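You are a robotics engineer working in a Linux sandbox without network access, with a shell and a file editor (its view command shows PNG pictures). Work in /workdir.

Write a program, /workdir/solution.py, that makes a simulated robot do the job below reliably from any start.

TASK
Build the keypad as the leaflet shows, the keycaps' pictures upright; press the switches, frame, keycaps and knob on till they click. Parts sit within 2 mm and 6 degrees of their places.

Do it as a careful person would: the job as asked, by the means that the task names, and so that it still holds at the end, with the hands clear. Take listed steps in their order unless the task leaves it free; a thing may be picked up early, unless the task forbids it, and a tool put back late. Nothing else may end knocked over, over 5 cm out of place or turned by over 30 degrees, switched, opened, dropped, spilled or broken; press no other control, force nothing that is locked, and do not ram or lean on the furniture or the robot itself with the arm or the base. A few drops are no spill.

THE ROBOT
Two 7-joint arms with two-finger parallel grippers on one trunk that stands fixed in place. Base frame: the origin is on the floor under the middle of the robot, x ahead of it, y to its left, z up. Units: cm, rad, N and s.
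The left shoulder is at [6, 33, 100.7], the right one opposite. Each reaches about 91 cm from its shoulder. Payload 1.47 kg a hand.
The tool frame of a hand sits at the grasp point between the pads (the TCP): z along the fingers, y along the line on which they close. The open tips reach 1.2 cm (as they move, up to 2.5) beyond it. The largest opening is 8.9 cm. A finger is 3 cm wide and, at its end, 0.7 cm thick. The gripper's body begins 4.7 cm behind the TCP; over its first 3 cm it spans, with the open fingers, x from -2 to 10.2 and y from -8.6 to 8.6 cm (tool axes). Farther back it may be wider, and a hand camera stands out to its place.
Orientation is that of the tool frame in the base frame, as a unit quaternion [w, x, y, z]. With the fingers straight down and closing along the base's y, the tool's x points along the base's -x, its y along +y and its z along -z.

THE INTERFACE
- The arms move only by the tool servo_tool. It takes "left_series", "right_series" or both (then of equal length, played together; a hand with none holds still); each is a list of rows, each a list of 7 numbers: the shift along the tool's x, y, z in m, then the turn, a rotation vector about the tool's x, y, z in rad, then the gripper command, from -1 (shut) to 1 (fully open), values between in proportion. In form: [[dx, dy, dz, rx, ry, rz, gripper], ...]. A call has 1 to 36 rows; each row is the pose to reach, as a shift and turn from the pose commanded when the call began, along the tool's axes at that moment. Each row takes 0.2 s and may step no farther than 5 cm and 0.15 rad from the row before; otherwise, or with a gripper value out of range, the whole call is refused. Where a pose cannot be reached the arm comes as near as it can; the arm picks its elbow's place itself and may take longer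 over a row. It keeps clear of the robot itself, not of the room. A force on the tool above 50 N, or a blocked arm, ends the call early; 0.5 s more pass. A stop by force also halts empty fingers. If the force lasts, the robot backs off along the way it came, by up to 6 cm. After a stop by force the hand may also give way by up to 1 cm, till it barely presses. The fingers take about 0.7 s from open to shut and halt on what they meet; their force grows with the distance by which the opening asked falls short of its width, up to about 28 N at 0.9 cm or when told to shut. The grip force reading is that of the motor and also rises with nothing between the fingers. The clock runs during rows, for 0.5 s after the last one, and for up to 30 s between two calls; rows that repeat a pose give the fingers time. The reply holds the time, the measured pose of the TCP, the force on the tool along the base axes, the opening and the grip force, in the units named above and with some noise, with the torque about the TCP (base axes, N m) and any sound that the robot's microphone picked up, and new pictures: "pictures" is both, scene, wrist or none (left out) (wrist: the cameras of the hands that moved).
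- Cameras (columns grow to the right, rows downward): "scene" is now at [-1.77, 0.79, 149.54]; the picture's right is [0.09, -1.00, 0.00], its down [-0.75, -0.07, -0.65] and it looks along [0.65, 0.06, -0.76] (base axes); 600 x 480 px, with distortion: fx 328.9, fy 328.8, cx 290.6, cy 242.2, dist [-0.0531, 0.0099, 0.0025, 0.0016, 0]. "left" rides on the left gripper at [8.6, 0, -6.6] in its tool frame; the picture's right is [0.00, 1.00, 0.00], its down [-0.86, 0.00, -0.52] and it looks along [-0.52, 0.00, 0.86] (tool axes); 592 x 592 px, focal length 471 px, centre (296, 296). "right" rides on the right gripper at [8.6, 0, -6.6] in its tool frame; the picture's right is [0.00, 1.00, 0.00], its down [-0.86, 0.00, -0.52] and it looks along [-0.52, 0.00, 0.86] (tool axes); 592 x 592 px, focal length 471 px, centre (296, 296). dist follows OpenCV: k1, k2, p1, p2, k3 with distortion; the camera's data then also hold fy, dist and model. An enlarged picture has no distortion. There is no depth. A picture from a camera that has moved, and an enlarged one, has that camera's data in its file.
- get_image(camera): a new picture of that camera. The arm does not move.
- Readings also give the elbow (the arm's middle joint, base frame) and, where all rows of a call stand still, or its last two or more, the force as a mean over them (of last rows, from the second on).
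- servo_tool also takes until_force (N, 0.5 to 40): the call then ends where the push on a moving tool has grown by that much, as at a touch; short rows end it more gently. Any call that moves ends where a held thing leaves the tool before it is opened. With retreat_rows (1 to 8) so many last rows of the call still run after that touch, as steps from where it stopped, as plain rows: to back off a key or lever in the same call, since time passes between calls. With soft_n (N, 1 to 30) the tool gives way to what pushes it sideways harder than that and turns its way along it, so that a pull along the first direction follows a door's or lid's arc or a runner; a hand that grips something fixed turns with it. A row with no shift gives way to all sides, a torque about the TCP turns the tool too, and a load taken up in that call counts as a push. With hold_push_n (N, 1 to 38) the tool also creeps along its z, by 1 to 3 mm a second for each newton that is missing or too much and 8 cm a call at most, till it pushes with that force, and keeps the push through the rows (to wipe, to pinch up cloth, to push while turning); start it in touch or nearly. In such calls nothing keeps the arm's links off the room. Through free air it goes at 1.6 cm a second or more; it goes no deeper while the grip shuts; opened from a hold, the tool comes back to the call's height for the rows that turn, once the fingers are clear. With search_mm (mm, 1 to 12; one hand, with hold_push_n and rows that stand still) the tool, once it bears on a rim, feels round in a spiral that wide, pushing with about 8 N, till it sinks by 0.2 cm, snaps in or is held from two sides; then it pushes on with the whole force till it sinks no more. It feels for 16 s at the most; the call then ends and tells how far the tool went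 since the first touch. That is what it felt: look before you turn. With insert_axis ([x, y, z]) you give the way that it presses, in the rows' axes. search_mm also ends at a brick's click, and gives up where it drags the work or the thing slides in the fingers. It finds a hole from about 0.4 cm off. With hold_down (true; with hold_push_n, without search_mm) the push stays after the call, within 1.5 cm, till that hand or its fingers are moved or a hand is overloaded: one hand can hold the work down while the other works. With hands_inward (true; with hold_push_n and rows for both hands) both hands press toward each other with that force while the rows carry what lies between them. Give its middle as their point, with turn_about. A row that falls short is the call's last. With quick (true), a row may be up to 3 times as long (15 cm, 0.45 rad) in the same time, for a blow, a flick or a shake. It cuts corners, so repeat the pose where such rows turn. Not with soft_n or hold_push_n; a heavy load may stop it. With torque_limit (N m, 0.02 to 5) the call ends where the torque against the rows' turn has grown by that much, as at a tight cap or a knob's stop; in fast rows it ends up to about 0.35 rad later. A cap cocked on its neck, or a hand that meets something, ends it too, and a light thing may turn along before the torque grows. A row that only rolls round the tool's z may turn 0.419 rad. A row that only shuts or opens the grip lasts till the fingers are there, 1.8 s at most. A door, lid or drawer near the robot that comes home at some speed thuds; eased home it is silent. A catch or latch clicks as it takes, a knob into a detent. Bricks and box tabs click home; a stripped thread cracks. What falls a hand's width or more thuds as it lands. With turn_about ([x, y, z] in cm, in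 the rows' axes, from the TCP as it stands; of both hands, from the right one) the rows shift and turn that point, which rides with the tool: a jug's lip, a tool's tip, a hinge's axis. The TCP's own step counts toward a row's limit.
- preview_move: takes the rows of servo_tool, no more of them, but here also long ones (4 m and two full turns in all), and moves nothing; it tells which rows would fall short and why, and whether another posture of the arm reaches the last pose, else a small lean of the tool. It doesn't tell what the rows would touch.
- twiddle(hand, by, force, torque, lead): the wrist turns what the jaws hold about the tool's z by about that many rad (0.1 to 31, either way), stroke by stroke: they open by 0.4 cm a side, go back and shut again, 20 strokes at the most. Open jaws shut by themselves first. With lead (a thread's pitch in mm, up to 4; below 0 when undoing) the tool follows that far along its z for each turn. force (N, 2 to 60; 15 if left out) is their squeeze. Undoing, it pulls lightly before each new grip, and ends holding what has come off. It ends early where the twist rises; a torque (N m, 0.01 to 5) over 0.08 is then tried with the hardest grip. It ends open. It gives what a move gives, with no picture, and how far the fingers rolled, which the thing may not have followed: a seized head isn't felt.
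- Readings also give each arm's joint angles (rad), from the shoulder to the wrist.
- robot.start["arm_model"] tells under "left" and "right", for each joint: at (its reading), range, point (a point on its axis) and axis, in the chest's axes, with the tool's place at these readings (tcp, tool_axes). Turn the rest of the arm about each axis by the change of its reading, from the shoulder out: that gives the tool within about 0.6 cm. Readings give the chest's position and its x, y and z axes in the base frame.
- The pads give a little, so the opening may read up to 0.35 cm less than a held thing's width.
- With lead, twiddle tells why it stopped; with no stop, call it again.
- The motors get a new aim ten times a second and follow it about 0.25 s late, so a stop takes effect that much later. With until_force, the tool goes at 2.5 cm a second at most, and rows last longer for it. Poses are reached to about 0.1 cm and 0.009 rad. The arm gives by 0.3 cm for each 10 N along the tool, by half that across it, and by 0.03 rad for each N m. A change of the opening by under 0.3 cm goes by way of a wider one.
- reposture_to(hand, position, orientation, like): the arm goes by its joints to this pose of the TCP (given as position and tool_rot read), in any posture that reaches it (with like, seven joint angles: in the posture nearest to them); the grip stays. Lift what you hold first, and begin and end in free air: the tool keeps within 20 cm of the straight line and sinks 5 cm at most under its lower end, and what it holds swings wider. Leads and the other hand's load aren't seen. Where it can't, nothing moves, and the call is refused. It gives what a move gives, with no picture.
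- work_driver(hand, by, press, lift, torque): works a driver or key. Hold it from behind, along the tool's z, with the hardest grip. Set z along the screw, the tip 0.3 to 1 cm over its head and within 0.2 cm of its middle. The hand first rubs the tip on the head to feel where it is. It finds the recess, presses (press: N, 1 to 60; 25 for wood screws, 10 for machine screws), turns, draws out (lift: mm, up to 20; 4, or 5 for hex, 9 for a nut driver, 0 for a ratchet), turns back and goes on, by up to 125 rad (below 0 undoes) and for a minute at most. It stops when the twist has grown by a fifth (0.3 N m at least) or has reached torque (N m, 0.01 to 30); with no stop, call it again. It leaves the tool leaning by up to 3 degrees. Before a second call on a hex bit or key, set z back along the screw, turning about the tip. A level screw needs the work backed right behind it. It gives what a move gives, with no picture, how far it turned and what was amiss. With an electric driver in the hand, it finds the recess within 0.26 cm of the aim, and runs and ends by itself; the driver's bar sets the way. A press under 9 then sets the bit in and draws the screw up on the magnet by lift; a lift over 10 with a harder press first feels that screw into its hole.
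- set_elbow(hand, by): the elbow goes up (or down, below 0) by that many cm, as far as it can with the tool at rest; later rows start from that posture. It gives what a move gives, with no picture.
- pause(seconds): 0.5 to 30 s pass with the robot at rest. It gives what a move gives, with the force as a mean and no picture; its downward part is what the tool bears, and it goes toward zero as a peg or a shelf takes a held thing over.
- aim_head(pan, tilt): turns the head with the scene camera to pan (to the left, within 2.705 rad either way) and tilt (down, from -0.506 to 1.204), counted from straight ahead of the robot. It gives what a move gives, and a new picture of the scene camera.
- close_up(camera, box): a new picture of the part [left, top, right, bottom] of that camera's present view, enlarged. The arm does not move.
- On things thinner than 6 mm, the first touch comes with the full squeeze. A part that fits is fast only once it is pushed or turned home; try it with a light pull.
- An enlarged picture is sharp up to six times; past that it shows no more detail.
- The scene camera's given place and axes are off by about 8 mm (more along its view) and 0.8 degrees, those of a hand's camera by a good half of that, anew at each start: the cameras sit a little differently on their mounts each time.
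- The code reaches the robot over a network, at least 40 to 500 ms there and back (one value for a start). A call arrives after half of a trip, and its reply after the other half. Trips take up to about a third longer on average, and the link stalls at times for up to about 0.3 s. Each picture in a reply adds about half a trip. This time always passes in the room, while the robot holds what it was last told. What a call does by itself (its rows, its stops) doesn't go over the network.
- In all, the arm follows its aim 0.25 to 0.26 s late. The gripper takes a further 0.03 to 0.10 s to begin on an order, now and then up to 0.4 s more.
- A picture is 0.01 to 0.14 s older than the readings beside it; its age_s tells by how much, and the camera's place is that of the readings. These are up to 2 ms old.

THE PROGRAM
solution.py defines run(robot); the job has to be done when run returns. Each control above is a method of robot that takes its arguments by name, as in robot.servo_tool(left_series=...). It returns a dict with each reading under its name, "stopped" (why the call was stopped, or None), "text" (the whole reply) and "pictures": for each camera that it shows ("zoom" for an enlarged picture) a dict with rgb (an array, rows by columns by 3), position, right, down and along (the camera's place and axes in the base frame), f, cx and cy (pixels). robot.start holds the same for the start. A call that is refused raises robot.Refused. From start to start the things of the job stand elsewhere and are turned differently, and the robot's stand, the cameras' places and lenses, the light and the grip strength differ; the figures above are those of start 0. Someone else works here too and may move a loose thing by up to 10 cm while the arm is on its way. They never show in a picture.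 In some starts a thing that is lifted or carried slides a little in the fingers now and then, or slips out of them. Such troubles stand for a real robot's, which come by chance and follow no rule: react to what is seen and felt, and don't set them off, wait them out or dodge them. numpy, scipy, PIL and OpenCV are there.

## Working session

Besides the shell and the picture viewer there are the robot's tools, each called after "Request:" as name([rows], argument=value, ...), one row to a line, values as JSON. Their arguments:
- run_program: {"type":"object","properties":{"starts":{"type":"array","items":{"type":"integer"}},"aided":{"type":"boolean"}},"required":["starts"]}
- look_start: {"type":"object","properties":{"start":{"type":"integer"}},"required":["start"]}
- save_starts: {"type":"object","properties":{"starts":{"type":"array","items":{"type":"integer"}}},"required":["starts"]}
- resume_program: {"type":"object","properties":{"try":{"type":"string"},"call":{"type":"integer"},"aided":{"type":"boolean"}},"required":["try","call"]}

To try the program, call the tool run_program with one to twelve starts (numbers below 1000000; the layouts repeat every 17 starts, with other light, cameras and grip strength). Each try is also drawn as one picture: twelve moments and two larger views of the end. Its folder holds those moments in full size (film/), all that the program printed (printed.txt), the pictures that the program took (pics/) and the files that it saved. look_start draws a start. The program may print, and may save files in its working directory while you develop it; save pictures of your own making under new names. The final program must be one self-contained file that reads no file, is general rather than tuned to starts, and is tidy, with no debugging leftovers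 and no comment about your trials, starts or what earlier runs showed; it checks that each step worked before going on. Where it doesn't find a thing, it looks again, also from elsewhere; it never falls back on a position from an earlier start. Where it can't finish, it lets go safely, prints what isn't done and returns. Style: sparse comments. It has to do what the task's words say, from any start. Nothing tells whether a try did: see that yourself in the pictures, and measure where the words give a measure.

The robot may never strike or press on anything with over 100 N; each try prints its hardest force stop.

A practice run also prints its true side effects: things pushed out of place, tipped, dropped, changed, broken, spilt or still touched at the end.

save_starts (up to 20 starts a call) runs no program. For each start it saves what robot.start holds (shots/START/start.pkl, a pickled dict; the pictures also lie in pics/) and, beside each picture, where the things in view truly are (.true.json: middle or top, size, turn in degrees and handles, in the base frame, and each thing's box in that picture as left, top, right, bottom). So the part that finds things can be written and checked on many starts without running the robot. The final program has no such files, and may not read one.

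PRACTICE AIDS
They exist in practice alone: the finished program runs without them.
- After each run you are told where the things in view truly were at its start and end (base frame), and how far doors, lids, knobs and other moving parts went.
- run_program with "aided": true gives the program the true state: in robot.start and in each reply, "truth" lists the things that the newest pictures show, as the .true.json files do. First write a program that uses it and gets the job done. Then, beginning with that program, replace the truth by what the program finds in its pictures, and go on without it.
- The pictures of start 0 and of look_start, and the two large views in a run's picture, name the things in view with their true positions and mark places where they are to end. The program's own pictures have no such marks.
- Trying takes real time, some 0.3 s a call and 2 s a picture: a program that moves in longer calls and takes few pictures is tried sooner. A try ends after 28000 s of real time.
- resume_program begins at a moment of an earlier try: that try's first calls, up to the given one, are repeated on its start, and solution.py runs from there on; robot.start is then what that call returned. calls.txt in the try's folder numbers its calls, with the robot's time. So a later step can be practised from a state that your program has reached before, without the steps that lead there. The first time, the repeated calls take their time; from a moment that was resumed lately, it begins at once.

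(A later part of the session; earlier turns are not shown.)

```bash
cd /workdir && cat src/e_find.py; cat src/x_dev.py; cat b.sh
```

```text
# ---------------------------------------------------------------- finding things

def peaks(score, count, radius, floor=0.0):
    """The highest separate maxima, as (row, column)."""
    score, found = score.astype(np.float32), []
    while len(found) < count and score.max() > floor:
        row, column = np.unravel_index(score.argmax(), score.shape)
        found.append((row, column))
        cv2.circle(score, (int(column), int(row)), int(radius), float(floor), -1)
    return found


def search(part, view, centre, span, count=2):
    """Likely poses of the part standing level within span of the centre, from the directions of edges."""
    shape, top, cell = part.shape, part.face[0, 2], 0.2 if part.long else 0.05
    n, half = 2 * int(span / cell) + 1, int((1.3 if part.long else 2.5) * shape.radius / cell)
    xs = (np.arange(n + 2 * half) - n // 2 - half) * cell
    image, valid = view.rectify(shift(*centre + top * UP), xs, xs)
    smooth = cv2.GaussianBlur(image, (0, 0), 0.5 if part.long else 1.0)
    gx, gy = (cv2.Sobel(smooth, cv2.CV_32F, a, 1 - a) / 8 for a in (1, 0))
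    xx, yy, xy = (gx * gx).sum(2), (gy * gy).sum(2), (gx * gy).sum(2)
    c, s = (cv2.GaussianBlur(m / (xx + yy + 0.001) * valid, (0, 0), 0.7) for m in (yy - xx, -2 * xy))
    maps = [(c * np.cos(a) + s * np.sin(a)).astype(np.float32) for a in np.arange(16) * np.pi / 8]
    colour = (part.likeness(tints(image - view.grey)) * valid).astype(np.float32) if part.long else None

    def shifted(layers, P):
        total = np.zeros((n, n), np.float32)
        for layer, (x, y) in zip(layers, np.clip(np.rint((P - centre)[:, :2] / cell).astype(int) + half, 0, 2 * half)):
            total += layer[y:y + n, x:x + n]
        return total / len(P)

    best, turn = np.zeros((n, n), np.float32), np.zeros((n, n))
    for yaw in np.arange(0, max(part.period, 0.01), 0.05 if part.long else 0.1):
        T = flat(*centre, yaw)
        weights = np.cumsum(shape.weights * ~hidden(shape.points, apply(inv(T), view.cam[:3, 3]), shape.solids))
        k = np.searchsorted(weights, np.linspace(0.005, 0.995, 100) * weights[-1])
        P, Q = (view.onto(apply(T, shape.points[k] + d * shape.tangents[k]), centre[2] + top) for d in (0, 0.01))
        score = shifted([maps[a] for a in np.rint(np.arctan2(*(Q - P).T[1::-1]) * 16 / np.pi).astype(int) % 16], P)
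        if part.long:
            score *= shifted(itertools.repeat(colour), apply(T, part.face))
        turn[score > best], best = yaw, np.maximum(best, score)
    return [flat(*centre + (xs[c + half], xs[r + half], 0), turn[r, c]) for r, c in peaks(best, count, 0.8 / cell, 0.1)]


def find(part, view, centre, span):
    """The best match of the part in the view, standing level within span of the centre: its pose and a score."""
    if part.name in ICONS:
        icon, T, score = read_icon(view, centre, span)
        return (part.refit(T, view, 0.15)[0], score) if icon == part.name and score > 0.65 else (None, 0.0)
    flips = (0, np.pi) if part.period > 4 else (0,)
    found = [part.refit(T @ flat(0, 0, 0, flip), view) for T in search(part, view, centre, span) for flip in flips]
    return max(found + [(None, 0.0)], key=lambda f: f[1])


@functools.cache
def icon_template(icon, yaw, cell):
    image, fine = np.zeros((2 * int(0.66 / cell) * 4 + 4,) * 2, np.float32), cell / 4
    turn = flat(0, 0, 0, yaw)[:2, :2]
    cv2.fillPoly(image, [np.rint(np.array(c) @ turn.T / 100 / fine + len(image) / 2 - 0.5).astype(np.int32) for c in ICONS[icon]], 1)
    return cv2.GaussianBlur(cv2.resize(image, None, fx=0.25, fy=0.25, interpolation=cv2.INTER_AREA), (0, 0), 0.7)


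def read_icon(view, centre, span):
    """The keycap picture that fits best near the centre: its name, the cap's pose and the correlation."""
    cell = 0.04
    xs = np.arange(-span - 0.7, span + 0.7, cell)
    image = view.rectify(shift(*centre + CAP_TOP * UP), xs, xs)[0]
    white = np.exp(image - view.grey).min(2).astype(np.float32)
    found = []
    for icon, yaw in itertools.product(ICONS, np.arange(60) * np.pi / 30):
        template = icon_template(icon, yaw, cell)
        _, score, _, (column, row) = cv2.minMaxLoc(cv2.matchTemplate(white, template, cv2.TM_CCOEFF_NORMED))
        half = len(template) // 2
        found.append((icon, flat(*centre + (xs[column + half], xs[row + half], 0), yaw), score))
    return max(found, key=lambda f: f[2])


def wooden(tint):
    return (tint[..., 1] > 0.1) & (tint[..., 2] > 0.08) & (tint[..., 2] < 0.7)


def large(mask, cell):
    """The patches of the mask that are larger than any small part."""
    _, labels, stats, _ = cv2.connectedComponentsWithStats(mask.astype(np.uint8), connectivity=4)
    return mask & (stats[labels, cv2.CC_STAT_AREA] * cell ** 2 > 10)


def standouts(view, outlines, thorough=False):
    """Small things that stand out from the table, outside the outlines: (place, score)."""
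    cell, span = 0.2, 52
    origin, xs = np.r_[view.tool[:2, 3] - span, TABLE + 0.8], np.arange(0, 2 * span, cell)
    image, valid = view.rectify(shift(*origin), xs, xs)
    image = np.where(valid[..., None], image - view.grey, 0)
    ground = cv2.medianBlur(np.clip(image * 100 + 128, 0, 255).astype(np.uint8), 31).astype(np.float32) / 100 - 1.28
    odd = np.minimum(1, norm(tints(image - ground) / (0.55, 0.3, 0.3), 2)).astype(np.float32)
    if not thorough:
        odd[large(wooden(tints(image)), cell)] = 0
    for corners in outlines:
        cv2.fillConvexPoly(odd, cv2.convexHull(np.rint((view.onto(corners, origin[2]) - origin)[:, :2] / cell).astype(np.int32)), 0)
    radius = np.hypot(*np.mgrid[-14:15, -14:15]) * cell
    disc, ring = radius < 0.9, (radius > 1.8) & (radius < 2.7)
    score = cv2.filter2D(odd, -1, disc / disc.sum() - ring / ring.sum())
    score *= np.exp(-0.5 * ((tints(ground) / (0.6, 0.2, 0.2)) ** 2).sum(2))
    score *= cv2.erode(valid.astype(np.uint8), disc.astype(np.uint8))
    score = cv2.GaussianBlur(score, (0, 0), 1.5)
    return [(np.r_[origin[:2] + (xs[c], xs[r]), TABLE], score[r, c])
            for r, c in peaks(score, 25, 2 / cell, 0.3 if thorough else 0.42)]


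def strip_evidence(view, T):
    """Above 0 where the view shows the case's brass strip on the -y side of T, below 0 where it speaks against that."""
    total, eye = 0.0, apply(inv(T), view.cam[:3, 3])
    for side in (-1, 1):
        if side * eye[1] - 2.6 > 0.3 * eye[2]:
            tones = [view.tint(apply(T, [(x, 2.6 * side, 0.8) for x in xs]))
                     for xs in (np.linspace(-4, 4, 9), (-6.5, -6, -5.5), (5.5, 6, 6.5))]
            if all(t is not None for t in tones) and max(tones[1][2], tones[2][2]) < 0.15:
                total -= side * (tones[0][2] - (tones[1][2] + tones[2][2]) / 2 - 0.15)
    return total


class Bench:
    """A map of the table: where fixed things stand, and how far the parts were spread."""
    CELL, SIZE = 0.25, 480

    def __init__(self, hub, views):
        self.origin = np.r_[hub[:2] - self.CELL * self.SIZE / 2, TABLE + 0.4]
        xs, seen, wood = np.arange(self.SIZE) * self.CELL, 0, 0
        for view in views:
            image, valid = view.rectify(shift(*self.origin), xs, xs)
            seen, wood = seen + valid, wood + (valid & wooden(tints(image - view.grey)))
        self.fixed = large(wood >= 0.4 * seen, self.CELL)

    def cells(self, P):
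        return np.clip(np.rint((P - self.origin)[..., :2] / self.CELL), 0, self.SIZE - 1).astype(np.int32)

    def distances(self, blocked):
        """A function that tells how far points are from the blocked cells; it is below 0 inside them."""
        field = sum(s * self.CELL * cv2.distanceTransform(m.astype(np.uint8), cv2.DIST_L2, 5)
                    for s, m in ((1, ~blocked), (-1, blocked)))
        return lambda P: field[self.cells(P)[..., 1], self.cells(P)[..., 0]]

    def covered(self, outlines):
        mask = np.zeros(self.fixed.shape, np.uint8)
        for corners in outlines:
            cv2.fillConvexPoly(mask, cv2.convexHull(self.cells(corners)), 1)
        return mask > 0

    def room(self, outlines):
        return self.distances(self.fixed | self.covered(outlines))

    def depth(self, points):
        return self.distances(~self.covered([points]))


import pickle, time, sys, os, traceback
np.set_printoptions(precision=2,suppress=True,linewidth=170)
LOG=[]; OUT=[]
def P(*a): OUT.append(' '.join(map(str,a)))
class Rec:
    def __init__(s,robot): s._r=robot; s.start=robot.start; s.Refused=robot.Refused; s.n=0; s.seen=[]; s.t=0
    def __getattr__(s,k):
        f=getattr(s._r,k)
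        def g(**kw):
            r=f(**kw); s.n+=1; s.t=r.get('time_s',s.t)
            if r.get('truth'): s.seen=r['truth']
            q=dict(r)
            if q.get('pictures'): q['pictures']={c:{**p,'rgb':cv2.imencode('.jpg',p['rgb'],[1,97])[1]} for c,p in q['pictures'].items()}
            LOG.append((k,kw,q))
            ex=[l for l in r['text'].split('\n') if not l.startswith(('time_s','left_','right_','chest','head pan','left joints','right joints')) and 'times; it has' not in l and 'as much as was asked' not in l]
            if ex and k not in('get_image','close_up'): P('      #',s.n,k,' / '.join(ex)[:200])
            return r
        return g
def desc(T): return 'None' if T is None else f"{T[:3,3].round(2)}rv{np.degrees(rotvec(T)).round(1)}"
def short(a):
    if isinstance(a,Part): return a.name
    if isinstance(a,Hand): return a.name[0].upper()
    if isinstance(a,Grasp): return f'G(w{a.width:.2f},l{a.lean:.2f})'
    if isinstance(a,np.ndarray): return desc(a) if a.shape==(4,4) else str(a.round(2)) if a.size<7 else '.'
    if isinstance(a,(tuple,list)): return '('+','.join(map(short,a))+')' if len(a)<6 else '.'
    if isinstance(a,(float,np.floating)): return f'{a:.3f}'
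    if isinstance(a,(str,int,bool,type(None),np.bool_)): return str(a)
    return '.'
REC=[None]
def trace(owner,name,args=True,ind='  '):
    f=getattr(owner,name) if not isinstance(owner,dict) else owner[name]
    def g(*a,**k):
        try: r=f(*a,**k)
        except Trouble as e: P(ind+name,REC[0].n,'TROUBLE',e); raise
        P(ind+name,REC[0].n,*([short(x) for x in a if short(x)!='.'] if args else []),'->',short(r)); return r
    if isinstance(owner,dict): owner[name]=g
    else: setattr(owner,name,g)
def truth_near(job,part,T):
    ts=[t for t in REC[0].seen if t['name'] not in('parts rest','leaflet') and norm(np.subtract(t['centre'][:2],T[:2,3]))<9]
    out=[]
    for t in ts:
        c=apply(inv(T),t['centre']); out.append(f"{t['name'].split()[-1]}({c[0]:.1f},{c[1]:.1f},z{t['foot_top_z'][0]-72:.1f}-{t['foot_top_z'][1]-72:.1f},y{np.degrees(wrap(np.radians(t['yaw'])-yaw_of(T))):.0f},t{t['tilt']})")
    P('    truth',*out)
def run(robot):
    rec=REC[0]=Rec(robot); t0=time.process_time()
    for n in 'take put sight touch plan_fitting plan_moving locate see_keypad set_camera'.split(): trace(Job,n,n in('take','put','locate','plan_fitting','plan_moving','touch'))
    trace(Hand,'settle',False,'    ')
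    trace(globals(),'find',True,'    ')
    f0=fit
    def fit2(shape,T,views,*a,**k):
        r=f0(shape,T,views,*a,**k)
        if sys._getframe(1).f_code.co_name in DEV_FITS: P('    fit',sys._getframe(1).f_code.co_name,desc(inv(T)@r[0]),round(r[1],2))
        return r
    globals()['fit']=fit2
    try: main(rec)
    except Exception: P(traceback.format_exc()[-1500:]); print(traceback.format_exc()[-700:])
    finally:
        pickle.dump(LOG,open('log.pkl','wb')); open('trace.txt','w').write('\n'.join(OUT)+'\n'); print('calls',rec.n,'cpu',round(time.process_time()-t0))
DEV_FITS=('sight','see_keypad','press','lay','seated','held_pose')
def checkpoint(job,k):
    st={'parts':[p.at for p in job.parts],'built':[job.parts.index(p) for p in job.built],'mounts':[(h.mount,h.calibrated,h.parked,h.opening) for h in job.hands],'hand':job.hands.index(job.hand),'site':job.site,'hub':job.hub,
        'bench':job.bench and (job.bench.origin,job.bench.fixed),'area':getattr(job,'area',None),'start':{k:v for k,v in REC[0].start.items() if k in('arm_model','chest position','head pan, tilt','pictures')}}
    pickle.dump(st,open(f'cp{REC[0].n+BASE[0]}.pkl','wb')); P('== checkpoint',REC[0].n+BASE[0],'t',REC[0].t,k)
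BASE=[0]
def restore(robot,path):
    st=pickle.load(open(path,'rb')); robot.start={**robot.start,**st['start']}; job=Job(robot); BASE[0]=int(path.split('cp')[-1][:-4])
    for p,T in zip(job.parts,st['parts']): p.at=T
    for i in st['built']:
        p=job.parts[i]; job.loose.remove(p); job.built.append(p); job.keypad=job.keypad.plus(p.shape,p.seat)
    for h,m in zip(job.hands,st['mounts']): h.mount,h.calibrated,h.parked,h.opening=m
    job.hand=job.hands[st['hand']]; job.site=st['site']; job.hub=st['hub']
    job.bench=Bench.__new__(Bench); job.bench.origin,job.bench.fixed=st['bench']; job.mark_area(st['area'])
    return job
def main(robot):
    job=restore(robot,RESUME) if RESUME else Job(robot)
    for k,step in enumerate(job.steps()):
        step(); checkpoint(job,len(job.built))
        if job.built: truth_near(job,None,job.case.at)
        if k==0 and not RESUME:
            for h in job.hands: P('mount',desc(inv(MOUNT)@h.mount))
            for p in job.parts: P('  ',p.name,desc(p.at))
        if len(job.built)>=STOP_AT: break
# usage: sh b.sh [RESUME path or None] [STOP_AT] [STRICT]
cd /workdir; cat src/a_geom.py src/b_shapes0.py src/b_shapes1.py src/c_vision.py src/d_hand.py src/e_parts.py src/e_find.py src/f_job.py src/x_dev.py > solution.py
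echo "RESUME=${1:-None}; STOP_AT=${2:-99}; STRICT=${3:-False}" >> solution.py; python3 -m py_compile solution.py
```

```bash
cd /workdir && sed -n 1,270p src/f_job.py
```

```text
# ---------------------------------------------------------------- the job

CRUISE = TABLE + 11
GAP = 1.4


class Grasp:
    """A way to hold a part: the tool's pose in the part's frame, and the part's width between the fingers."""

    def __init__(self, tool, width, lean=0.0):
        self.tool, self.width, self.lean = tool, width, lean

    def footprint(self):
        """Points, in the tool's frame, of the open fingers' ends."""
        xs = np.linspace(-1.5, 1.5 if abs(self.lean) < 0.2 else 0.3, 5)
        ys = (self.width + GAP) / 2 + np.array([0, 0.7])
        return np.array([(x, s * y, 2.4) for x in xs for y in ys for s in (-1, 1)])

    def body(self):
        """Corners of the gripper's body and camera, in the tool's frame."""
        half = 4.2 + (self.width + GAP) / 2
        return np.array([(x, s * y, z) for x, y, z in ((-2, half, -4.7), (10.2, 4, -4.7), (12, 3, -8)) for s in (-1, 1)])


def upright_grasp(x, y, z, yaw, width):
    return Grasp(tool_pose((x, y, z + tip_length(width)), yaw), width)


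def leaning_grasp(yaw, lean, width):
    """A grasp with the fingers' lower corners, reaching away from under the camera."""
    T = tool_pose((0, 0, 0), yaw, -lean)
    return Grasp(shift(*0.52 * UP - apply(T, (-1.1, 0, tip_length(width) - 0.4))) @ T, width, lean)


def fitting_grasps(part):
    """The grasps with which the part can be fitted, in the frame of its seat."""
    x, z, width = part.grip
    if part.long and part.at[2, 3] < TABLE + 1:
        z = max(z, 0.0)
    return [upright_grasp(x, 0, z, yaw, width) for yaw in ((0,) if part.name == "board" else (0, np.pi))]


def moving_grasps(part):
    """The grasps with which the part can be put elsewhere."""
    if part.name == "case":
        return [upright_grasp(0, y, 0.65, yaw, 1.25) for y in (-1.975, 1.975) for yaw in (0, np.pi)]
    if part.name == "frame":
        return [Grasp(pose((0, y, 0.35), (np.sign(y) * -lean, 0, 0)) @ upright_grasp(0, 0, 0, yaw, 1.45).tool, 1.45, lean)
                for y in (-1.97, 1.97) for yaw in (0, np.pi) for lean in (0, 0.1, 0.2, 0.3)]
    if part.long:
        return fitting_grasps(part)
    z, width = min(part.grip[1], 0.4), part.grip[2]
    grasps = [upright_grasp(*x * heading(yaw)[:2], z, yaw, width)
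              for yaw in np.arange(4) * np.pi / 2 for x in (-0.7, 0, 0.7)]
    for yaw, lean in itertools.product(np.arange(16) * np.pi / 8, (0.7, 0.85, 1.0)):
        across = width * (abs(np.cos(yaw)) + abs(np.sin(yaw))) if part.period else width
        grasps.append(leaning_grasp(yaw, lean, across))
    return grasps


class Job:
    def __init__(self, robot):
        self.robot = robot
        self.hands = [Hand(robot, "left"), Hand(robot, "right")]
        self.parts = make_parts()
        self.case, self.loose, self.built = self.parts[0], self.parts[1:], []
        self.keypad = self.case.shape
        self.bench = self.inside = self.site = None
        self.hand = right = self.hands[1]
        ahead = 68 * heading(robot.start["head pan, tilt"][0])
        self.hub = right.shoulder + heading(right.bearing(ahead)) * min(54, norm((ahead - right.shoulder)[:2]))
        self.hub[2] = TABLE + 28

    # ------------------------------------------------------------ moving about

    def rest_pose(self, hand):
        return tool_pose((56, 38, 102), 0.9) if hand.side > 0 else tool_pose((52, -29, 106), -0.4)

    def park(self, hand):
        if not hand.parked:
            hand.opening = 2.0
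            self.fly(hand, self.rest_pose(hand))
            hand.parked = True

    def use(self, hand):
        """Makes this the working hand; the other one waits aside."""
        if hand is not self.hand:
            self.park(self.hand)
        self.hand, hand.parked = hand, False
        if not hand.calibrated:
            self.set_camera(hand)

    def within_reach(self, hand, T, slack):
        for _ in range(80):
            if hand.slack(T) >= slack:
                break
            far = norm((T[:3, 3] - hand.shoulder)[:2]) > 45
            T = shift(*heading(hand.bearing(T[:3, 3])) * (-0.5 if far else 0.5)) @ T
        return T

    def inward(self, hand, T):
        """A pose near T at which the hand can turn without leaving the area that is known to be open."""
        for _ in range(12):
            if self.inside is None or self.inside(T[:3, 3]) > 4:
                break
            way = (self.hub - T[:3, 3]) * (1, 1, 0)
            T = shift(*way / norm(way)) @ T
        return self.within_reach(hand, T, 1.5)

    def fly(self, hand, T):
        """Takes the empty hand to T over everything."""
        start, end = (raised(P, max(0, CRUISE - P[2, 3])) for P in (hand.aim, T))
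        hand.go(self.within_reach(hand, start, 0.5), self.inward(hand, start))
        hand.travel(self.inward(hand, end))
        hand.go(self.within_reach(hand, end, min(0.5, hand.slack(T))), T)

    def carry(self, hand, part, held, T):
        """Takes the part to T, keeping it just clear of what lies on the way."""
        things = [p.corners(p.at) if not p.long else apply(p.at, p.shape.points) for p in self.known(part)]
        things = np.vstack(things + [apply(self.case.at, self.keypad.points)] * (part is not self.case))
        outline = np.vstack([apply(held, part.shape.points[::3]), [(x, y, 2.5) for x in (-1.5, 1.5) for y in (-2, 2)]])
        below = hand.aim[2, 3] - apply(hand.aim, outline)[:, 2].min()

        def floor(P):
            near = norm(things[:, None, :2] - apply(P, outline[::2])[:, :2], 2).min(1) < 3.5
            return things[near, 2].max(initial=RACK) + below + 0.6

        hand.go(raised(hand.aim, max(0.5, floor(hand.aim) - hand.aim[2, 3])), step=1.0)
        for stop in (self.inward(hand, hand.aim), self.inward(hand, T), T):
            if stop is T or norm((stop - hand.aim)[:2, 3]) + norm(rotvec(inv(stop) @ hand.aim)) > 0.3:
                hand.travel(raised(stop, RACK + below + 0.6 - stop[2, 3]), 2.5, floor)
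        hand.go(T, step=1.0)

    # ------------------------------------------------------------ finding the parts

    def known(self, but=None):
        return [p for p in self.loose if p.at is not None and p is not but]

    def outlines(self, but=None, margin=0.0):
        return [p.corners(p.at, margin) for p in self.known(but) + [self.case] if p is not but and p.at is not None]

    def look_round(self, hand, place, count):
        views = []
        for k in range(count):
            self.fly(hand, tool_pose(place, hand.bearing(place) + hand.side * (0.2 + 2 * np.pi * k / (count + 0.4))))
            hand.open_to(8.9, 1)
            views.append(hand.look())
        return views

    def spot_long(self, part, views, levels):
        """Searches the views for a long part, away from those that are known."""
        best = 0.4
        for view, z in itertools.product(views, levels):
            T, score = find(part, view, np.r_[view.tool[:2, 3] - 14 * view.tool[:2, 0], z], 32)
            others = [p for p in self.known(part) + [self.case] if p.long and p.at is not None and p is not part]
            if score > best and all(norm((T - p.at)[:2, 3]) > 2.5 for p in others):
                best, part.at = score, T
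            if best > 0.7:
                break

    def spot_small(self, hand, views, thorough=False):
        """Takes a close look at everything small in the views that is not yet known."""
        marks = sorted(((score, k, place) for k, view in enumerate(views)
                        for place, score in standouts(view, self.outlines(margin=0.8), thorough)), key=lambda m: -m[0])
        places = []
        for _, k, place in marks:
            reachable = min(norm((place - h.shoulder)[:2]) for h in self.hands) < 89
            if reachable and all(norm(place - other) > 1.8 for _, other in places):
                places.append((k, place))
        for k, place in sorted(places[:20], key=lambda m: -m[0]):
            if norm(hand.aim - views[k].tool) > 0.3:
                hand.travel(views[k].tool)
            self.identify(hand.look(self.loose[-1].corners(shift(*place), 0.9)), place)

    def identify(self, view, place):
        kinds = {p.name: p for p in self.loose if not p.long}
        icon, T, score = read_icon(view, place, 1.1)
        names = [icon] if score > 0.65 else ["switch", "knob"]
        found = [(*find(kinds[name], view, place, 1.1), name) for name in names if name in kinds]
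        T, score, name = max(found + [(None, 0.0, None)], key=lambda f: f[1])
        if score > 0.4 and not any(norm((T - p.at)[:2, 3]) < 1.2 for p in self.known()):
            same = [p for p in self.loose if p.name == name]
            free = [p for p in same if p.at is None]
            if free or len(same) == 1:
                (free or same)[0].at = T

    def locate(self, part, near):
        """Looks for a part from several places, first around where it should be."""
        part.at = None
        places = [near, self.hub] + [self.hub + 16 * heading(a) for a in np.arange(4) * np.pi / 2]
        for k, place in enumerate(places):
            hand = min((h for h in self.hands if h.calibrated), key=lambda h: norm(place - h.shoulder))
            self.use(hand)
            T = self.inward(hand, self.within_reach(hand, tool_pose((*place[:2], TABLE + 24), 0), 4))
            views = self.look_round(hand, T[:3, 3], 8 if k == 1 else 4)
            if part.long:
                self.spot_long(part, views, (TABLE,) if part is self.case else (RACK, TABLE))
            else:
                self.spot_small(hand, views, k > 1)
            if part.at is not None:
                return
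        raise Trouble(f"the {part.name} is not found")

    def set_camera(self, hand):
        """Finds how the hand's camera sits, from views all round the keypad."""
        views, hand.opening = [], 8.9
        for k in range(6):
            place = apply(self.case.at, (3.0 * (k % 3 - 1), 0, 16 if k % 2 else 10))
            T = tool_pose(place, hand.bearing(place) + hand.side * (0.3 + k))
            self.fly(hand, self.within_reach(hand, T, 1.5))
            views.append(hand.look())
        self.case.at = calibrate(hand, self.keypad, self.case.at, views)
        hand.calibrated = True
        return views

    def survey(self):
        left, right = self.hands
        left.unfold(self.rest_pose(left), 0.3)
        left.parked = True
        right.unfold(tool_pose(self.hub, right.bearing(self.hub) - 0.2), 0.5)
        views = []
        for offset in (0, 12, -12):
            views += self.look_round(right, self.hub + offset * heading(right.bearing(self.hub) + np.pi / 2), 8)
            self.spot_long(self.case, views[-8:], (TABLE,))
            if self.case.at is not None:
                break
        else:
            raise Trouble("the case is not found")
        close = self.set_camera(right)
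        if sum(strip_evidence(view, self.case.at) for view in views + close) < 0:
            self.case.at = self.case.at @ flat(0, 0, 0, np.pi)
        self.bench = Bench(self.hub, views + close)
        for part in self.loose:
            if part.long:
                self.spot_long(part, views[::-1], (RACK,))
        self.spot_small(right, views)
        for part in self.loose:
            if part.at is None:
                self.mark_area(np.vstack(self.outlines()))
                self.locate(part, np.mean([p.at[:3, 3] for p in self.known() if p.long == part.long] + [self.hub], 0))
        self.mark_area(np.vstack(self.outlines()))
        board = self.parts[2]
        for part in self.loose:
            if part.long:
                part.at = part.nearest(part.at, yaw_of(board.at))

    def mark_area(self, points):
        """The table is sure to be there between the parts, and the air to be free between them and the robot."""
        self.area = points
        self.on_table = self.bench.depth(points)
        self.inside = self.bench.depth(np.vstack([points, self.hub] + [h.shoulder for h in self.hands]))

    def see_keypad(self, hand, view=None, others=()):
        """Brings the keypad's pose up to date; False if it was not where it had been."""
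        for reach in (0.3, 0.8):
            T, agree = fit(self.keypad, self.case.at, [view or hand.look()], reach=reach, others=others)
            if agree > 0.5:
                self.case.at = T
                return True
        return False

    # ------------------------------------------------------------ taking and putting down

    def cost(self, hand, T, grasp, room):
        """How awkward it is to grasp with the tool at T; from 10 up it is not safe."""
        slack = min(hand.slack(T), hand.slack(raised(T, 3)))
        clear = room(apply(T, grasp.footprint())).min()
        beyond = -self.inside(apply(T, grasp.body())).min()
        return (40 * (slack < 0.6) + 0.5 * max(0, 5 - slack) + 10 * (clear < 0.3) + 4 * max(0, 1.2 - clear)
                + 20 * (beyond > 7.5) + 0.5 * max(0, beyond - 4) + 2 * (abs(hand.roll(T) - 0.1) > 2.8)
```

```bash
cd /workdir && sed -n 270,510p src/f_job.py; cat lib.py
```

```text
                + 20 * (beyond > 7.5) + 0.5 * max(0, beyond - 4) + 2 * (abs(hand.roll(T) - 0.1) > 2.8)
                + 0.4 * (hand is not self.hand))

    def workers(self):
        return [h for h in self.hands if h.calibrated]

    def plan_fitting(self, part):
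        """The best hand, pose of the part (of those that look alike) and grasp, with their cost."""
        room, plans = self.bench.room(self.outlines(part)), []
        turns = np.arange(0, 2 * np.pi - 0.01, part.period or np.pi / 6) if not part.long else [0]
        for hand, turn, grasp in itertools.product(self.workers(), turns, fitting_grasps(part)):
            at = part.at @ flat(0, 0, 0, turn)
            take, give = at @ grasp.tool, self.case.at @ shift(*part.seat) @ grasp.tool
            cost = self.cost(hand, take, grasp, room if not part.long else lambda P: np.full(len(P), 9))
            cost += 0.2 * abs(hand.roll(take) - hand.roll(give)) + 2 * (abs(hand.roll(give) - 0.1) > 2.8)
            plans.append((cost + 40 * (hand.slack(give) < 1), hand, at, grasp))
        return min(plans, key=lambda p: p[0])

    def plan_moving(self, part):
        room = self.bench.room(self.outlines(part)) if part.name != "frame" else lambda P: np.full(len(P), 9)
        plans = [(self.cost(hand, part.at @ grasp.tool, grasp, room) + 2 * grasp.lean
                  + (0 if part.long else 6 * (grasp.width - part.grip[2])), hand, part.at, grasp)
                 for hand, grasp in itertools.product(self.workers(), moving_grasps(part))]
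        return min(plans, key=lambda p: p[0])

    def take(self, hand, part, at, grasp):
        """Looks at the part from close by and grips it; gives its pose in the tool's frame."""
        self.use(hand)
        hand.opening = grasp.width + GAP
        self.fly(hand, self.within_reach(hand, raised(at @ grasp.tool, 6 if part.long else 4), 0.6))
        T, score = find(part, hand.look(part.corners(at, 1.2)), at[:3, 3], 1.5)
        if score < 0.35:
            part.at = None
            raise Trouble(f"the {part.name} is not where it was")
        part.at = part.nearest(T, yaw_of(at))
        if norm((part.at - at)[:2, 3]) > 1 or abs(wrap(yaw_of(part.at) - yaw_of(at))) > 0.3:
            raise Trouble(f"the {part.name} has moved")
        G = part.at @ grasp.tool
        over = part.size[2] + 0.5 - (G[2, 3] - 2.5 - part.at[2, 3]) if not part.long else 1.5
        hand.go(raised(G, max(over, 1.5)), step=2)
        if not hand.move(G, step=0.3, until_force=4) and hand.tool[2, 3] > G[2, 3] + 0.15:
            raise Trouble(f"the fingers met something beside the {part.name}")
        hand.settle(G, [(0, 0, 2.5)], 0.1, 0.06, 6)
        held = inv(hand.tool) @ part.at
        hand.open_to(grasp.width - (0.7 if part.release else 0.9), 4)
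        if not -0.4 < hand.width - (grasp.width if part.long else part.grip[2]) < 0.2 + (grasp.lean > 0.5) * 0.6:
            raise Trouble(f"the {part.name} is not gripped as it should be")
        nominal = inv(grasp.tool)
        if abs(grasp.lean) < 0.01:
            held[:3, :3], held[1, 3] = nominal[:3, :3], nominal[1, 3]
        return held

    def let_go(self, hand, width):
        hand.open_to(width, 4)
        hand.go(raised(hand.aim, 0.6), step=0.3)
        hand.go(self.within_reach(hand, raised(hand.aim, 4), 0.5), step=1.5)

    def put(self, hand, part, held, T):
        """Sets the held part down at T."""
        G = T @ inv(held)
        self.carry(hand, part, held, raised(G, 2.4 if T[2, 3] < RACK else 0.8))
        hand.go(raised(G, 0.8), step=1.0)
        hand.move(raised(G, -0.15), step=0.15, until_force=2.5)
        part.at = T
        self.let_go(hand, hand.width + GAP)

    def free_place(self, hand, part, tool):
        """A level pose for the part on bare table, well within reach; tool is the tool's pose in its frame."""
        room = self.bench.room(self.outlines(part) + ([self.case.corners(self.site)] if self.site is not None else []))
        grid = np.array([(x, y, 0) for x in np.arange(-36, 36.0) for y in np.arange(-36, 36.0)]) + (*self.hub[:2], TABLE)
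        far = norm((grid - hand.shoulder)[:, :2], 1)
        cost = (0.04 * norm(grid - part.at[:3, 3], 1) + 2 * np.maximum(0, 4.2 - room(grid))
                + 2 * np.maximum(0, 1 - self.on_table(grid)) + np.maximum(0, far - 66) + np.maximum(0, 48 - far))
        return flat(*grid[cost.argmin()], yaw_of(part.at))

    def relocate(self, part):
        """Puts the part where it is easy to take."""
        cost, hand, at, grasp = self.plan_moving(part)
        if cost > 40:
            raise Trouble(f"the {part.name} is out of reach")
        held = self.take(hand, part, at, grasp)
        if part.name == "frame":
            T = part.at.copy()
            T[:3, 3] -= 11 * T[:3, 1] * np.sign(T[:3, 1] @ (T[:3, 3] - hand.shoulder))
            self.put(hand, part, held, T)
        else:
            self.put(hand, part, held, self.free_place(hand, part, grasp.tool))

    # ------------------------------------------------------------ the case

    def choose_site(self):
        """A place for the case that the hands reach well, facing the robot, with the fewest parts in the way."""
        hands = {min(self.hands, key=lambda h: norm(p.at[:3, 3] - h.shoulder)) for p in self.loose}
        for hand in hands:
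            if not hand.calibrated:
                self.use(hand)
        small = np.array([p.at[:3, 3] for p in self.loose if not p.long])
        room = self.bench.room([p.corners(p.at) for p in self.loose if p.long])
        grid = np.array([(x, y, 0) for x in np.arange(-25, 25.0) for y in np.arange(-25, 25.0)]) + (*self.hub[:2], TABLE)
        rim = np.array([(x, y, 0) for x in np.linspace(-7.6, 7.6, 9) for y in (-2.6, 0, 2.6)])
        front, sites = np.arctan2(self.hub[1], self.hub[0]) - np.pi / 2, []
        for turn in np.linspace(-1.5, 1.5, 13):
            R = flat(0, 0, 0, front + turn)
            P = grid[:, None] + apply(R, rim)
            far = np.array([norm((P[:, [4, 22]] - h.shoulder)[..., :2], 2) for h in hands])
            gap = norm(np.maximum(0, np.abs(apply(inv(R), small - grid[:, None])[..., :2]) - (7.6, 2.6)), 2)
            cost = (0.7 * abs(turn) + 3 * np.maximum(0, far.max((0, 2)) - 66) + 3 * np.maximum(0, 44 - far.min((0, 2)))
                    + 6 * np.maximum(0, 2 - room(P).min(1)) + 4 * np.maximum(0, -1 - self.on_table(P).min(1))
                    + (3 * (gap < 2.6) + 0.4 * np.clip(4 - gap, 0, 1.4)).sum(1))
            sites.append((cost.min(), shift(*grid[cost.argmin()]) @ R))
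        self.site = min(sites, key=lambda s: s[0])[1]

    def in_the_way(self):
        return [p for p in self.known() if not p.long
                and norm(np.maximum(0, np.abs(apply(inv(self.site), p.at[:3, 3])[:2]) - (7.6, 2.6))) < 2.6]

    def place_case(self):
        _, hand, at, grasp = self.plan_moving(self.case)
        self.put(hand, self.case, self.take(hand, self.case, at, grasp), self.site)
        self.check_keypad(hand)

    def check_keypad(self, hand):
        hand.opening = 8.9
        place = apply(self.case.at, (0, 0, 11))
        self.fly(hand, tool_pose(place, min((yaw_of(self.case.at) + s * np.pi / 2 for s in (-1, 1)),
                                            key=lambda yaw: abs(hand.roll(tool_pose(place, yaw)) - hand.joints[6]))))
        view = hand.look()
        if not self.see_keypad(hand, view):
            raise Trouble("the keypad is not where it was")
        return view

    # ------------------------------------------------------------ fitting

    def sight(self, hand, part, held):
        """Looks at the held part over its seat; gives its pose in the tool's frame, or None if it has slid."""
        seat = shift(*part.seat)
        aside = 0 if not part.long else 6 * np.sign(apply(inv(self.case.at), hand.aim[:3, 3])[1])
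        self.carry(hand, part, held, self.case.at @ shift(0, aside, 5 if part.long else 3) @ seat @ inv(held))
        view = hand.look()
        close = view if part.long else hand.look(np.vstack([part.corners(hand.tool @ held, 0.5),
                                                            part.corners(self.case.at @ seat, 1.5)]))
        T, agree = fit(part.shape, hand.tool @ held, [close], part.freedoms, 0.25)
        if not self.see_keypad(hand, view, [(part.shape, T)]):
            raise Trouble("the keypad is not where it was")
        slide = inv(hand.tool @ held) @ T
        if agree < 0.45 or norm(slide[:3, 3]) > 0.2:
            return None
        if not part.long:
            base = self.parts[2] if part.name == "knob" else self.parts[3] if part.name == "switch" else None
            self.case.at = fit(self.keypad, self.case.at, [close], (TX, TY), 0.05, [(part.shape, T)])[0]
        return inv(hand.tool) @ T

    def touch(self, hand, x, yaw, height):
        """Feels the keypad with the shut fingers; gives by how much it is higher there than it should be."""
        G = self.case.at @ tool_pose((x, 0, height + tip_length(0)), yaw)
        G = min((G, G @ flat(0, 0, 0, np.pi)), key=lambda T: abs(hand.roll(T) - hand.joints[6]))
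        hand.opening = 0
        hand.go(raised(hand.aim, max(0, TABLE + 7.5 - hand.aim[2, 3])))
        hand.travel(raised(G, TABLE + 7.5 - G[2, 3]))
        hand.go(raised(G, 1.5), step=2)
        hand.move(raised(G, 0.4), step=0.3, until_force=2.5)
        if not hand.stopped:
            hand.move(raised(G, -0.3), step=0.08, until_force=2.5)
        return hand.tool[2, 3] - G[2, 3]

    def lay(self, hand, part, held):
        G = self.case.at @ shift(z=part.release) @ inv(held)
        ends = apply(held, [(-6.4, 0, 0), (6.4, 0, 0)])
        hand.go(raised(G, 3), raised(G, part.entry - part.release), step=1.5)
        hand.settle(raised(G, part.entry - part.release), ends, 0.045)
        if hand.move(G, step=0.3, until_force=3):
            hand.settle(G, ends, 0.03, 0.05)
        self.let_go(hand, part.grip[2] + 0.7)
        top = part.seat[2] + part.face[0, 2]
        spots = {"pad": (-4.3, 4.3), "board": (-4.3, 2.3), "plate": (-5.5, 3.2)}[part.name]
        highs = [self.touch(hand, x, np.pi / 2 * (part.name == "plate"), top) for x in spots]
        if max(np.abs(highs)) > 0.12:
            raise Trouble(f"the {part.name} does not lie flat in its place")

    def press(self, hand, part, held):
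        G = self.case.at @ shift(*part.seat) @ inv(held)
        marks = apply(held, [(-6.4, 0, 0), (6.4, 0, 0)] if part.long else [(0, 0, 0)])
        start, clicks = raised(G, part.entry - part.seat[2]), hand.clicks
        hand.go(raised(G, 3), start, step=1.5)
        hand.settle(start, marks, 0.04 if part.long else 0.025)
        for force in (14, 12):
            if hand.clicks == clicks:
                hand.move(raised(G, -1), step=0.1, until_force=force)
        self.let_go(hand, part.grip[2] + 0.9)
        if hand.clicks == clicks:
            raise Trouble(f"the {part.name} did not click")

    def install(self, part):
        cost, hand, at, grasp = self.plan_fitting(part)
        if cost >= 10:
            self.relocate(part)
            cost, hand, at, grasp = self.plan_fitting(part)
        held = self.take(hand, part, at, grasp)
        seen = self.sight(hand, part, held)
        if seen is None:
            self.put(hand, part, held, self.free_place(hand, part, grasp.tool))
            raise Trouble(f"the {part.name} slid in the fingers")
        (self.lay if part.release else self.press)(hand, part, seen)
        self.loose.remove(part)
        self.built.append(part)
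        self.keypad = self.keypad.plus(part.shape, part.seat)

    def attempt(self, part, step):
        """Does a step, finding the part anew after each mishap."""
        for _ in range(4):
            near = part.at[:3, 3]
            try:
                return step()
            except Trouble as trouble:
                print(trouble)
                if STRICT:
                    raise
                self.let_go(self.hand, max(self.hand.opening, self.hand.width + 1))
                if part.at is None:
                    self.locate(part, near)
        raise Trouble(f"the {part.name} could not be fitted")

    def steps(self):
        if self.bench is None:
            yield self.survey
        if self.site is None:
            yield self.choose_site
        for part in self.in_the_way():
            yield lambda: self.attempt(part, lambda: self.relocate(part))
        if norm(self.case.at - self.site) > 1:
            yield lambda: self.attempt(self.case, self.place_case)
        for part in list(self.loose):
            yield lambda: self.attempt(part, lambda: self.install(part))
        yield lambda: self.park(self.hand)
STRICT = False
import pickle, numpy as np, cv2, sys, glob, json, time
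np.set_printoptions(precision=3,suppress=True,linewidth=170)
for f in ('a_geom','b_shapes0','b_shapes1','c_vision','d_hand','e_parts','e_find','f_job'): exec(compile(open(f'/workdir/src/{f}.py').read(),f,'exec'))
class Eye:
    def __init__(s): s.mount=MOUNT.copy()
def toolT(r,h):
    q=r[h+'_tool_rot']; T=np.eye(4); T[:3,:3]=Rotation.from_quat([q[1],q[2],q[3],q[0]]).as_matrix(); T[:3,3]=r[h+'_position']; return T
def desc(T): return 'None' if T is None else f"{T[:3,3].round(3)}rv{np.degrees(rotvec(T)).round(2)}"
def eyes_of(run,cp=None):
    E={'left':Eye(),'right':Eye()}; fs=sorted(glob.glob(f'/workdir/runs/{run}/cp*.pkl'),key=lambda f:int(f.split('cp')[-1][:-4]))
    if fs:
        st=pickle.load(open(fs[-1],'rb')); E['left'].mount=st['mounts'][0][0]; E['right'].mount=st['mounts'][1][0]
    return E
def load(run,eyes=None,lo=0,hi=1e9):
    eyes=eyes or eyes_of(run); out={}; last=None
    for n,(k,kw,r) in enumerate(pickle.load(open(f'/workdir/runs/{run}/log.pkl','rb')),1):
        if 'left_position' in r: last=r
        for c,p in (r.get('pictures') or {}).items():
            if not lo<=n<=hi: continue
            h=kw['camera']; p={**p,'rgb':cv2.imdecode(p['rgb'],1)} if p['rgb'].ndim<3 else p
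            v=View(p,toolT(last,h),last[h+'_grip_width'],eyes[h]); v.hand=h; v.truth=r.get('truth'); v.n=n; out[n]=v
    return out
def draw(v,items=(),k=1,gain=None):
    im=v.rgb[:,:,::-1].astype(np.float32); im=np.clip(im*(gain or 115/im.mean()),0,255).astype(np.uint8)
    im=cv2.resize(im,None,fx=k,fy=k,interpolation=cv2.INTER_CUBIC if k>1 else cv2.INTER_AREA)
    for sh,T,*o in items:
        e=Edges(sh,T,v,0.1,o[0] if o else ())
        for u in e.uv: cv2.circle(im,tuple(np.rint(((u+.5)*k-.5)*8).astype(int)),6,(0,0,255),-1,cv2.LINE_AA,3)
    cv2.putText(im,str(v.n),(4,16),0,0.55,(0,255,255),1)
    return im
def sheet(ims,cols,path='/workdir/v/a.png'):
    ims=list(ims); ims+=[ims[0]*0]*(-len(ims)%cols); cv2.imwrite(path,np.vstack([np.hstack(ims[i:i+cols]) for i in range(0,len(ims),cols)]))
def tpose(t): return flat(t['centre'][0],t['centre'][1],t['foot_top_z'][0],np.radians(t['yaw']))
```

```bash
cd /workdir && cut -c1-220 src/b_shapes0.py src/b_shapes1.py; ls runs | tail -30
```

```text
# ---------------------------------------------------------------- shapes

def block(length, width, z0, z1, x=0.0, y=0.0, taper=0.0):
    """A box as planes (normal, offset); its sides lean in by taper over its height."""
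    k = taper / (z1 - z0)
    return np.array([[1, 0, k, x + length / 2 + k * z0], [-1, 0, k, length / 2 - x + k * z0],
                     [0, 1, k, y + width / 2 + k * z0], [0, -1, k, width / 2 - y + k * z0],
                     [0, 0, 1, z1], [0, 0, -1, -z0]], float)


def walls(outer, inner, z0, z1):
    (L, W), (l, w) = outer, inner
    return ([block(L, (W - w) / 2, z0, z1, y=s * (W + w) / 4) for s in (-1, 1)]
            + [block((L - l) / 2, W, z0, z1, x=s * (L + l) / 4) for s in (-1, 1)])


def post(radius, z0, z1, x=0.0):
    sides = [[np.cos(a), np.sin(a), 0, radius + x * np.cos(a)] for a in np.arange(24) * np.pi / 12]
    return np.array(sides + [[0, 0, 1, z1], [0, 0, -1, -z0]])


def outline(corners, z, weight=1.0, trim=0.0):
    P = np.c_[np.array(corners, float), np.full(len(corners), z)]
    lines = []
    for a, b in zip(P, np.roll(P, -1, 0)):
        cut = (b - a) / norm(b - a) * trim
        lines.append((a + cut, b - cut, weight))
    return lines


def rectangle(length, width, z, x=0.0, weight=1.0, trim=0.06):
    corners = [(x + a * length / 2, b * width / 2) for a, b in ((1, 1), (-1, 1), (-1, -1), (1, -1))]
    lines = outline(corners, z, weight, trim)
    # The few points on the ends of a long part must fix its place lengthwise.
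    return [(a, b, w * (2.5 if k % 2 and length > 2.5 * width else 1)) for k, (a, b, w) in enumerate(lines)]


def circle(radius, z, x=0.0, weight=1.0, sides=16):
    r = radius / np.cos(np.pi / sides)
    return outline([(x + r * np.cos(a), r * np.sin(a)) for a in np.arange(sides) * 2 * np.pi / sides], z, weight)


class Shape:
    """Edges to look for and solids that hide them. The origin is under the middle, x along the keypad."""

    def __init__(self, lines, solids, spacing):
        points, tangents, weights = [], [], []
        for a, b, weight in lines:
            n = max(1, round(norm(b - a) / spacing))
            for k in range(n):
                points.append(a + (b - a) * (k + 0.5) / n)
                tangents.append((b - a) / norm(b - a))
                weights.append(weight)
        self.points, self.tangents, self.weights = np.array(points), np.array(tangents), np.array(weights, float)
        self.solids, self.spacing = solids, spacing
        self.radius = float(np.abs(self.points[:, :2]).max())

    def plus(self, other, offset):
        """This shape with another one added at the offset."""
        both = copy.copy(self)
        both.points = np.vstack([self.points, other.points + offset])
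        both.tangents = np.vstack([self.tangents, other.tangents])
        both.weights = np.r_[self.weights, other.weights * np.sqrt(other.spacing / self.spacing)]
        both.solids = self.solids + [np.c_[s[:, :3], s[:, 3] + s[:, :3] @ offset] for s in other.solids]
        return both


KEYS = [-5.10 + 1.905 * k for k in range(5)]
SHAFT = 5.04
RIM = 1.72

# Outlines of the keycaps' pictures in tenths of a mm, upright, in the leaflet's order from left to right.
ICONS = {
    "microphone": [[(0, -10), (-10, -6), (-15, 3), (-15, 40), (-10, 49), (0, 52), (10, 49), (15, 40), (15, 3), (10, -6)],
                   [(-23, -53), (-23, -45), (-4, -45), (-4, -29), (-28, -17), (-35, 9), (-27, 11), (-21, -12), (0, -21),
                    (21, -12), (27, 11), (35, 9), (28, -17), (4, -29), (4, -45), (23, -45), (23, -53)]],
    "camera": [[(-52, -21), (-52, 21), (-46, 27), (14, 27), (20, 21), (20, -21), (14, -27), (-46, -27)],
               [(20, 0), (53, 26), (53, -26)]],
    "screen": [[(-53, -32), (-53, 47), (53, 47), (53, -32)], [(-45, -24), (-45, 39), (45, 39), (45, -24)],
               [(-7, -18), (-7, 4), (-24, 4), (0, 33), (24, 4), (7, 4), (7, -18)],
               [(-26, -52), (-26, -43), (26, -43), (26, -52)]],
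    "chat": [[(-34, -49), (-31, -20), (-44, -16), (-50, -5), (-50, 31), (-45, 42), (-34, 46), (34, 46), (45, 42),
              (50, 31), (50, -5), (45, -16), (34, -20), (-1, -20)]],
    "exit": [[(19, -29), (19, -6), (-18, -6), (-18, 6), (19, 6), (19, 29), (55, 0)],
             [(-48, -52), (-48, 52), (1, 52), (1, 42), (-38, 42), (-38, -42), (1, -42), (1, -52)]],
}
CAP_TINTS = {"microphone": (0, 0.32, -0.04), "camera": (0.05, -0.23, 0.25), "screen": (-0.05, -0.26, -0.27),
             "chat": (0.2, 0.15, 0.65), "exit": (-0.65, -0.02, -0.04)}
CAP_TOP = 1.14


def case_shape():
    lines = (rectangle(15.11, 5.2, 1.44, trim=0.4, weight=0.6) + rectangle(15.05, 5.1, 0, trim=0.4, weight=0.4)
             + rectangle(14.5, 4.6, RIM, trim=0.2) + rectangle(13.81, 3.72, RIM)
             + rectangle(12.99, 2.7, 1.45) + rectangle(12.99, 2.7, 0.51, weight=0.3))
    solids = (walls((15.11, 5.2), (13.81, 3.72), 0.1, 1.44) + walls((14.5, 4.6), (13.81, 3.72), 0, RIM)
              + walls((13.9, 3.8), (12.99, 2.7), 0, 1.45) + [block(15.0, 5.05, 0, 0.51)])
    return Shape(lines, solids, 0.3)


def slab(length, width, height, lines=(), solids=()):
    return Shape(rectangle(length, width, height) + rectangle(length, width, 0) + list(lines),
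                 [block(length, width, 0, height), *solids], 0.3)


def board_shape():
    dots = sum((circle(0.205, 0.14, x, sides=8) for x in KEYS), [])
    encoder = rectangle(1.21, 1.22, 0.63, SHAFT) + circle(0.26, 2.2, SHAFT, sides=8)
    return slab(12.87, 2.6, 0.14, dots + encoder, [block(1.21, 1.22, 0, 0.63, SHAFT), post(0.3, 0, 2.15, SHAFT)])


def plate_shape():
    holes = sum((rectangle(1.41, 1.41, 0.26, x) for x in KEYS), []) + circle(0.43, 0.26, SHAFT, sides=12)
    return slab(13.67, 3.61, 0.26, holes)


def frame_shape():
    lines = (rectangle(15.26, 5.39, 0.9, trim=0.4) + rectangle(15.26, 5.39, 0, trim=0.4)
             + rectangle(12.77, 2.49, 0.9) + rectangle(12.77, 2.49, 0.37))
    return Shape(lines, walls((15.26, 5.39), (12.77, 2.49), 0.37, 0.9) + walls((15.26, 5.39), (14.7, 4.8), 0, 0.9), 0.3)


def switch_shape():
    a, b = 0.2, 0.06
    cross = [(a, b), (b, b), (b, a), (-b, a), (-b, b), (-a, b), (-a, -b), (-b, -b), (-b, -a), (b, -a), (b, -b), (a, -b)]
    lines = (rectangle(1.565, 1.565, 1.03, trim=0.12) + rectangle(1.565, 1.565, 0.5, trim=0.12, weight=0.6)
             + rectangle(1.35, 1.35, 0, trim=0.12, weight=0.6) + rectangle(0.647, 0.647, 1.13, weight=1.5)
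             + outline(cross, 1.61, 0.6))
    solids = [block(1.565, 1.565, 0.5, 1.03), block(1.35, 1.35, 0, 0.5), block(0.647, 0.647, 1, 1.13),
              block(2 * a, 2 * b, 1, 1.61), block(2 * b, 2 * a, 1, 1.61)]
    return Shape(lines, solids, 0.1)


def cap_shape(icon):
    lines = rectangle(1.85, 1.85, 0, trim=0.15) + rectangle(1.42, 1.42, CAP_TOP, trim=0.12, weight=0.6)
    for x, y in itertools.product((-1, 1), repeat=2):
        foot, knee, top = (np.array([x * r, y * r, z]) for r, z in ((0.9, 0.03), (0.9, 0.45), (0.71, CAP_TOP)))
        lines += [(foot, knee, 0.6), (knee, top, 0.6)]
    for corners in ICONS[icon]:
        lines += outline(np.array(corners) / 100, CAP_TOP, 1.5)
    return Shape(lines, [block(1.8, 1.8, 0.45, CAP_TOP, taper=0.2), block(1.8, 1.8, 0, 0.45)], 0.1)


def knob_shape():
    lines = circle(0.95, 1.75, sides=32) + circle(1.05, 1.64, sides=32) + circle(1.05, 0, sides=32)
    return Shape(lines, [post(1.03, 0, 1.64), post(0.93, 0, 1.75)], 0.1)


005_start0
006_start0
007_start0
007_start1
007_start3
007_start9
008_start0
009_start0
010_start0
011_start0
012_start0
013_start0
014_start0
015_start0
016_start0
017_start0
018_start0
018_start1
018_start2
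018_start3
018_start4
018_start5
018_start6
018_start7
018_start8
019_start12
019_start13
019_start16
019_start9
020_start0
```

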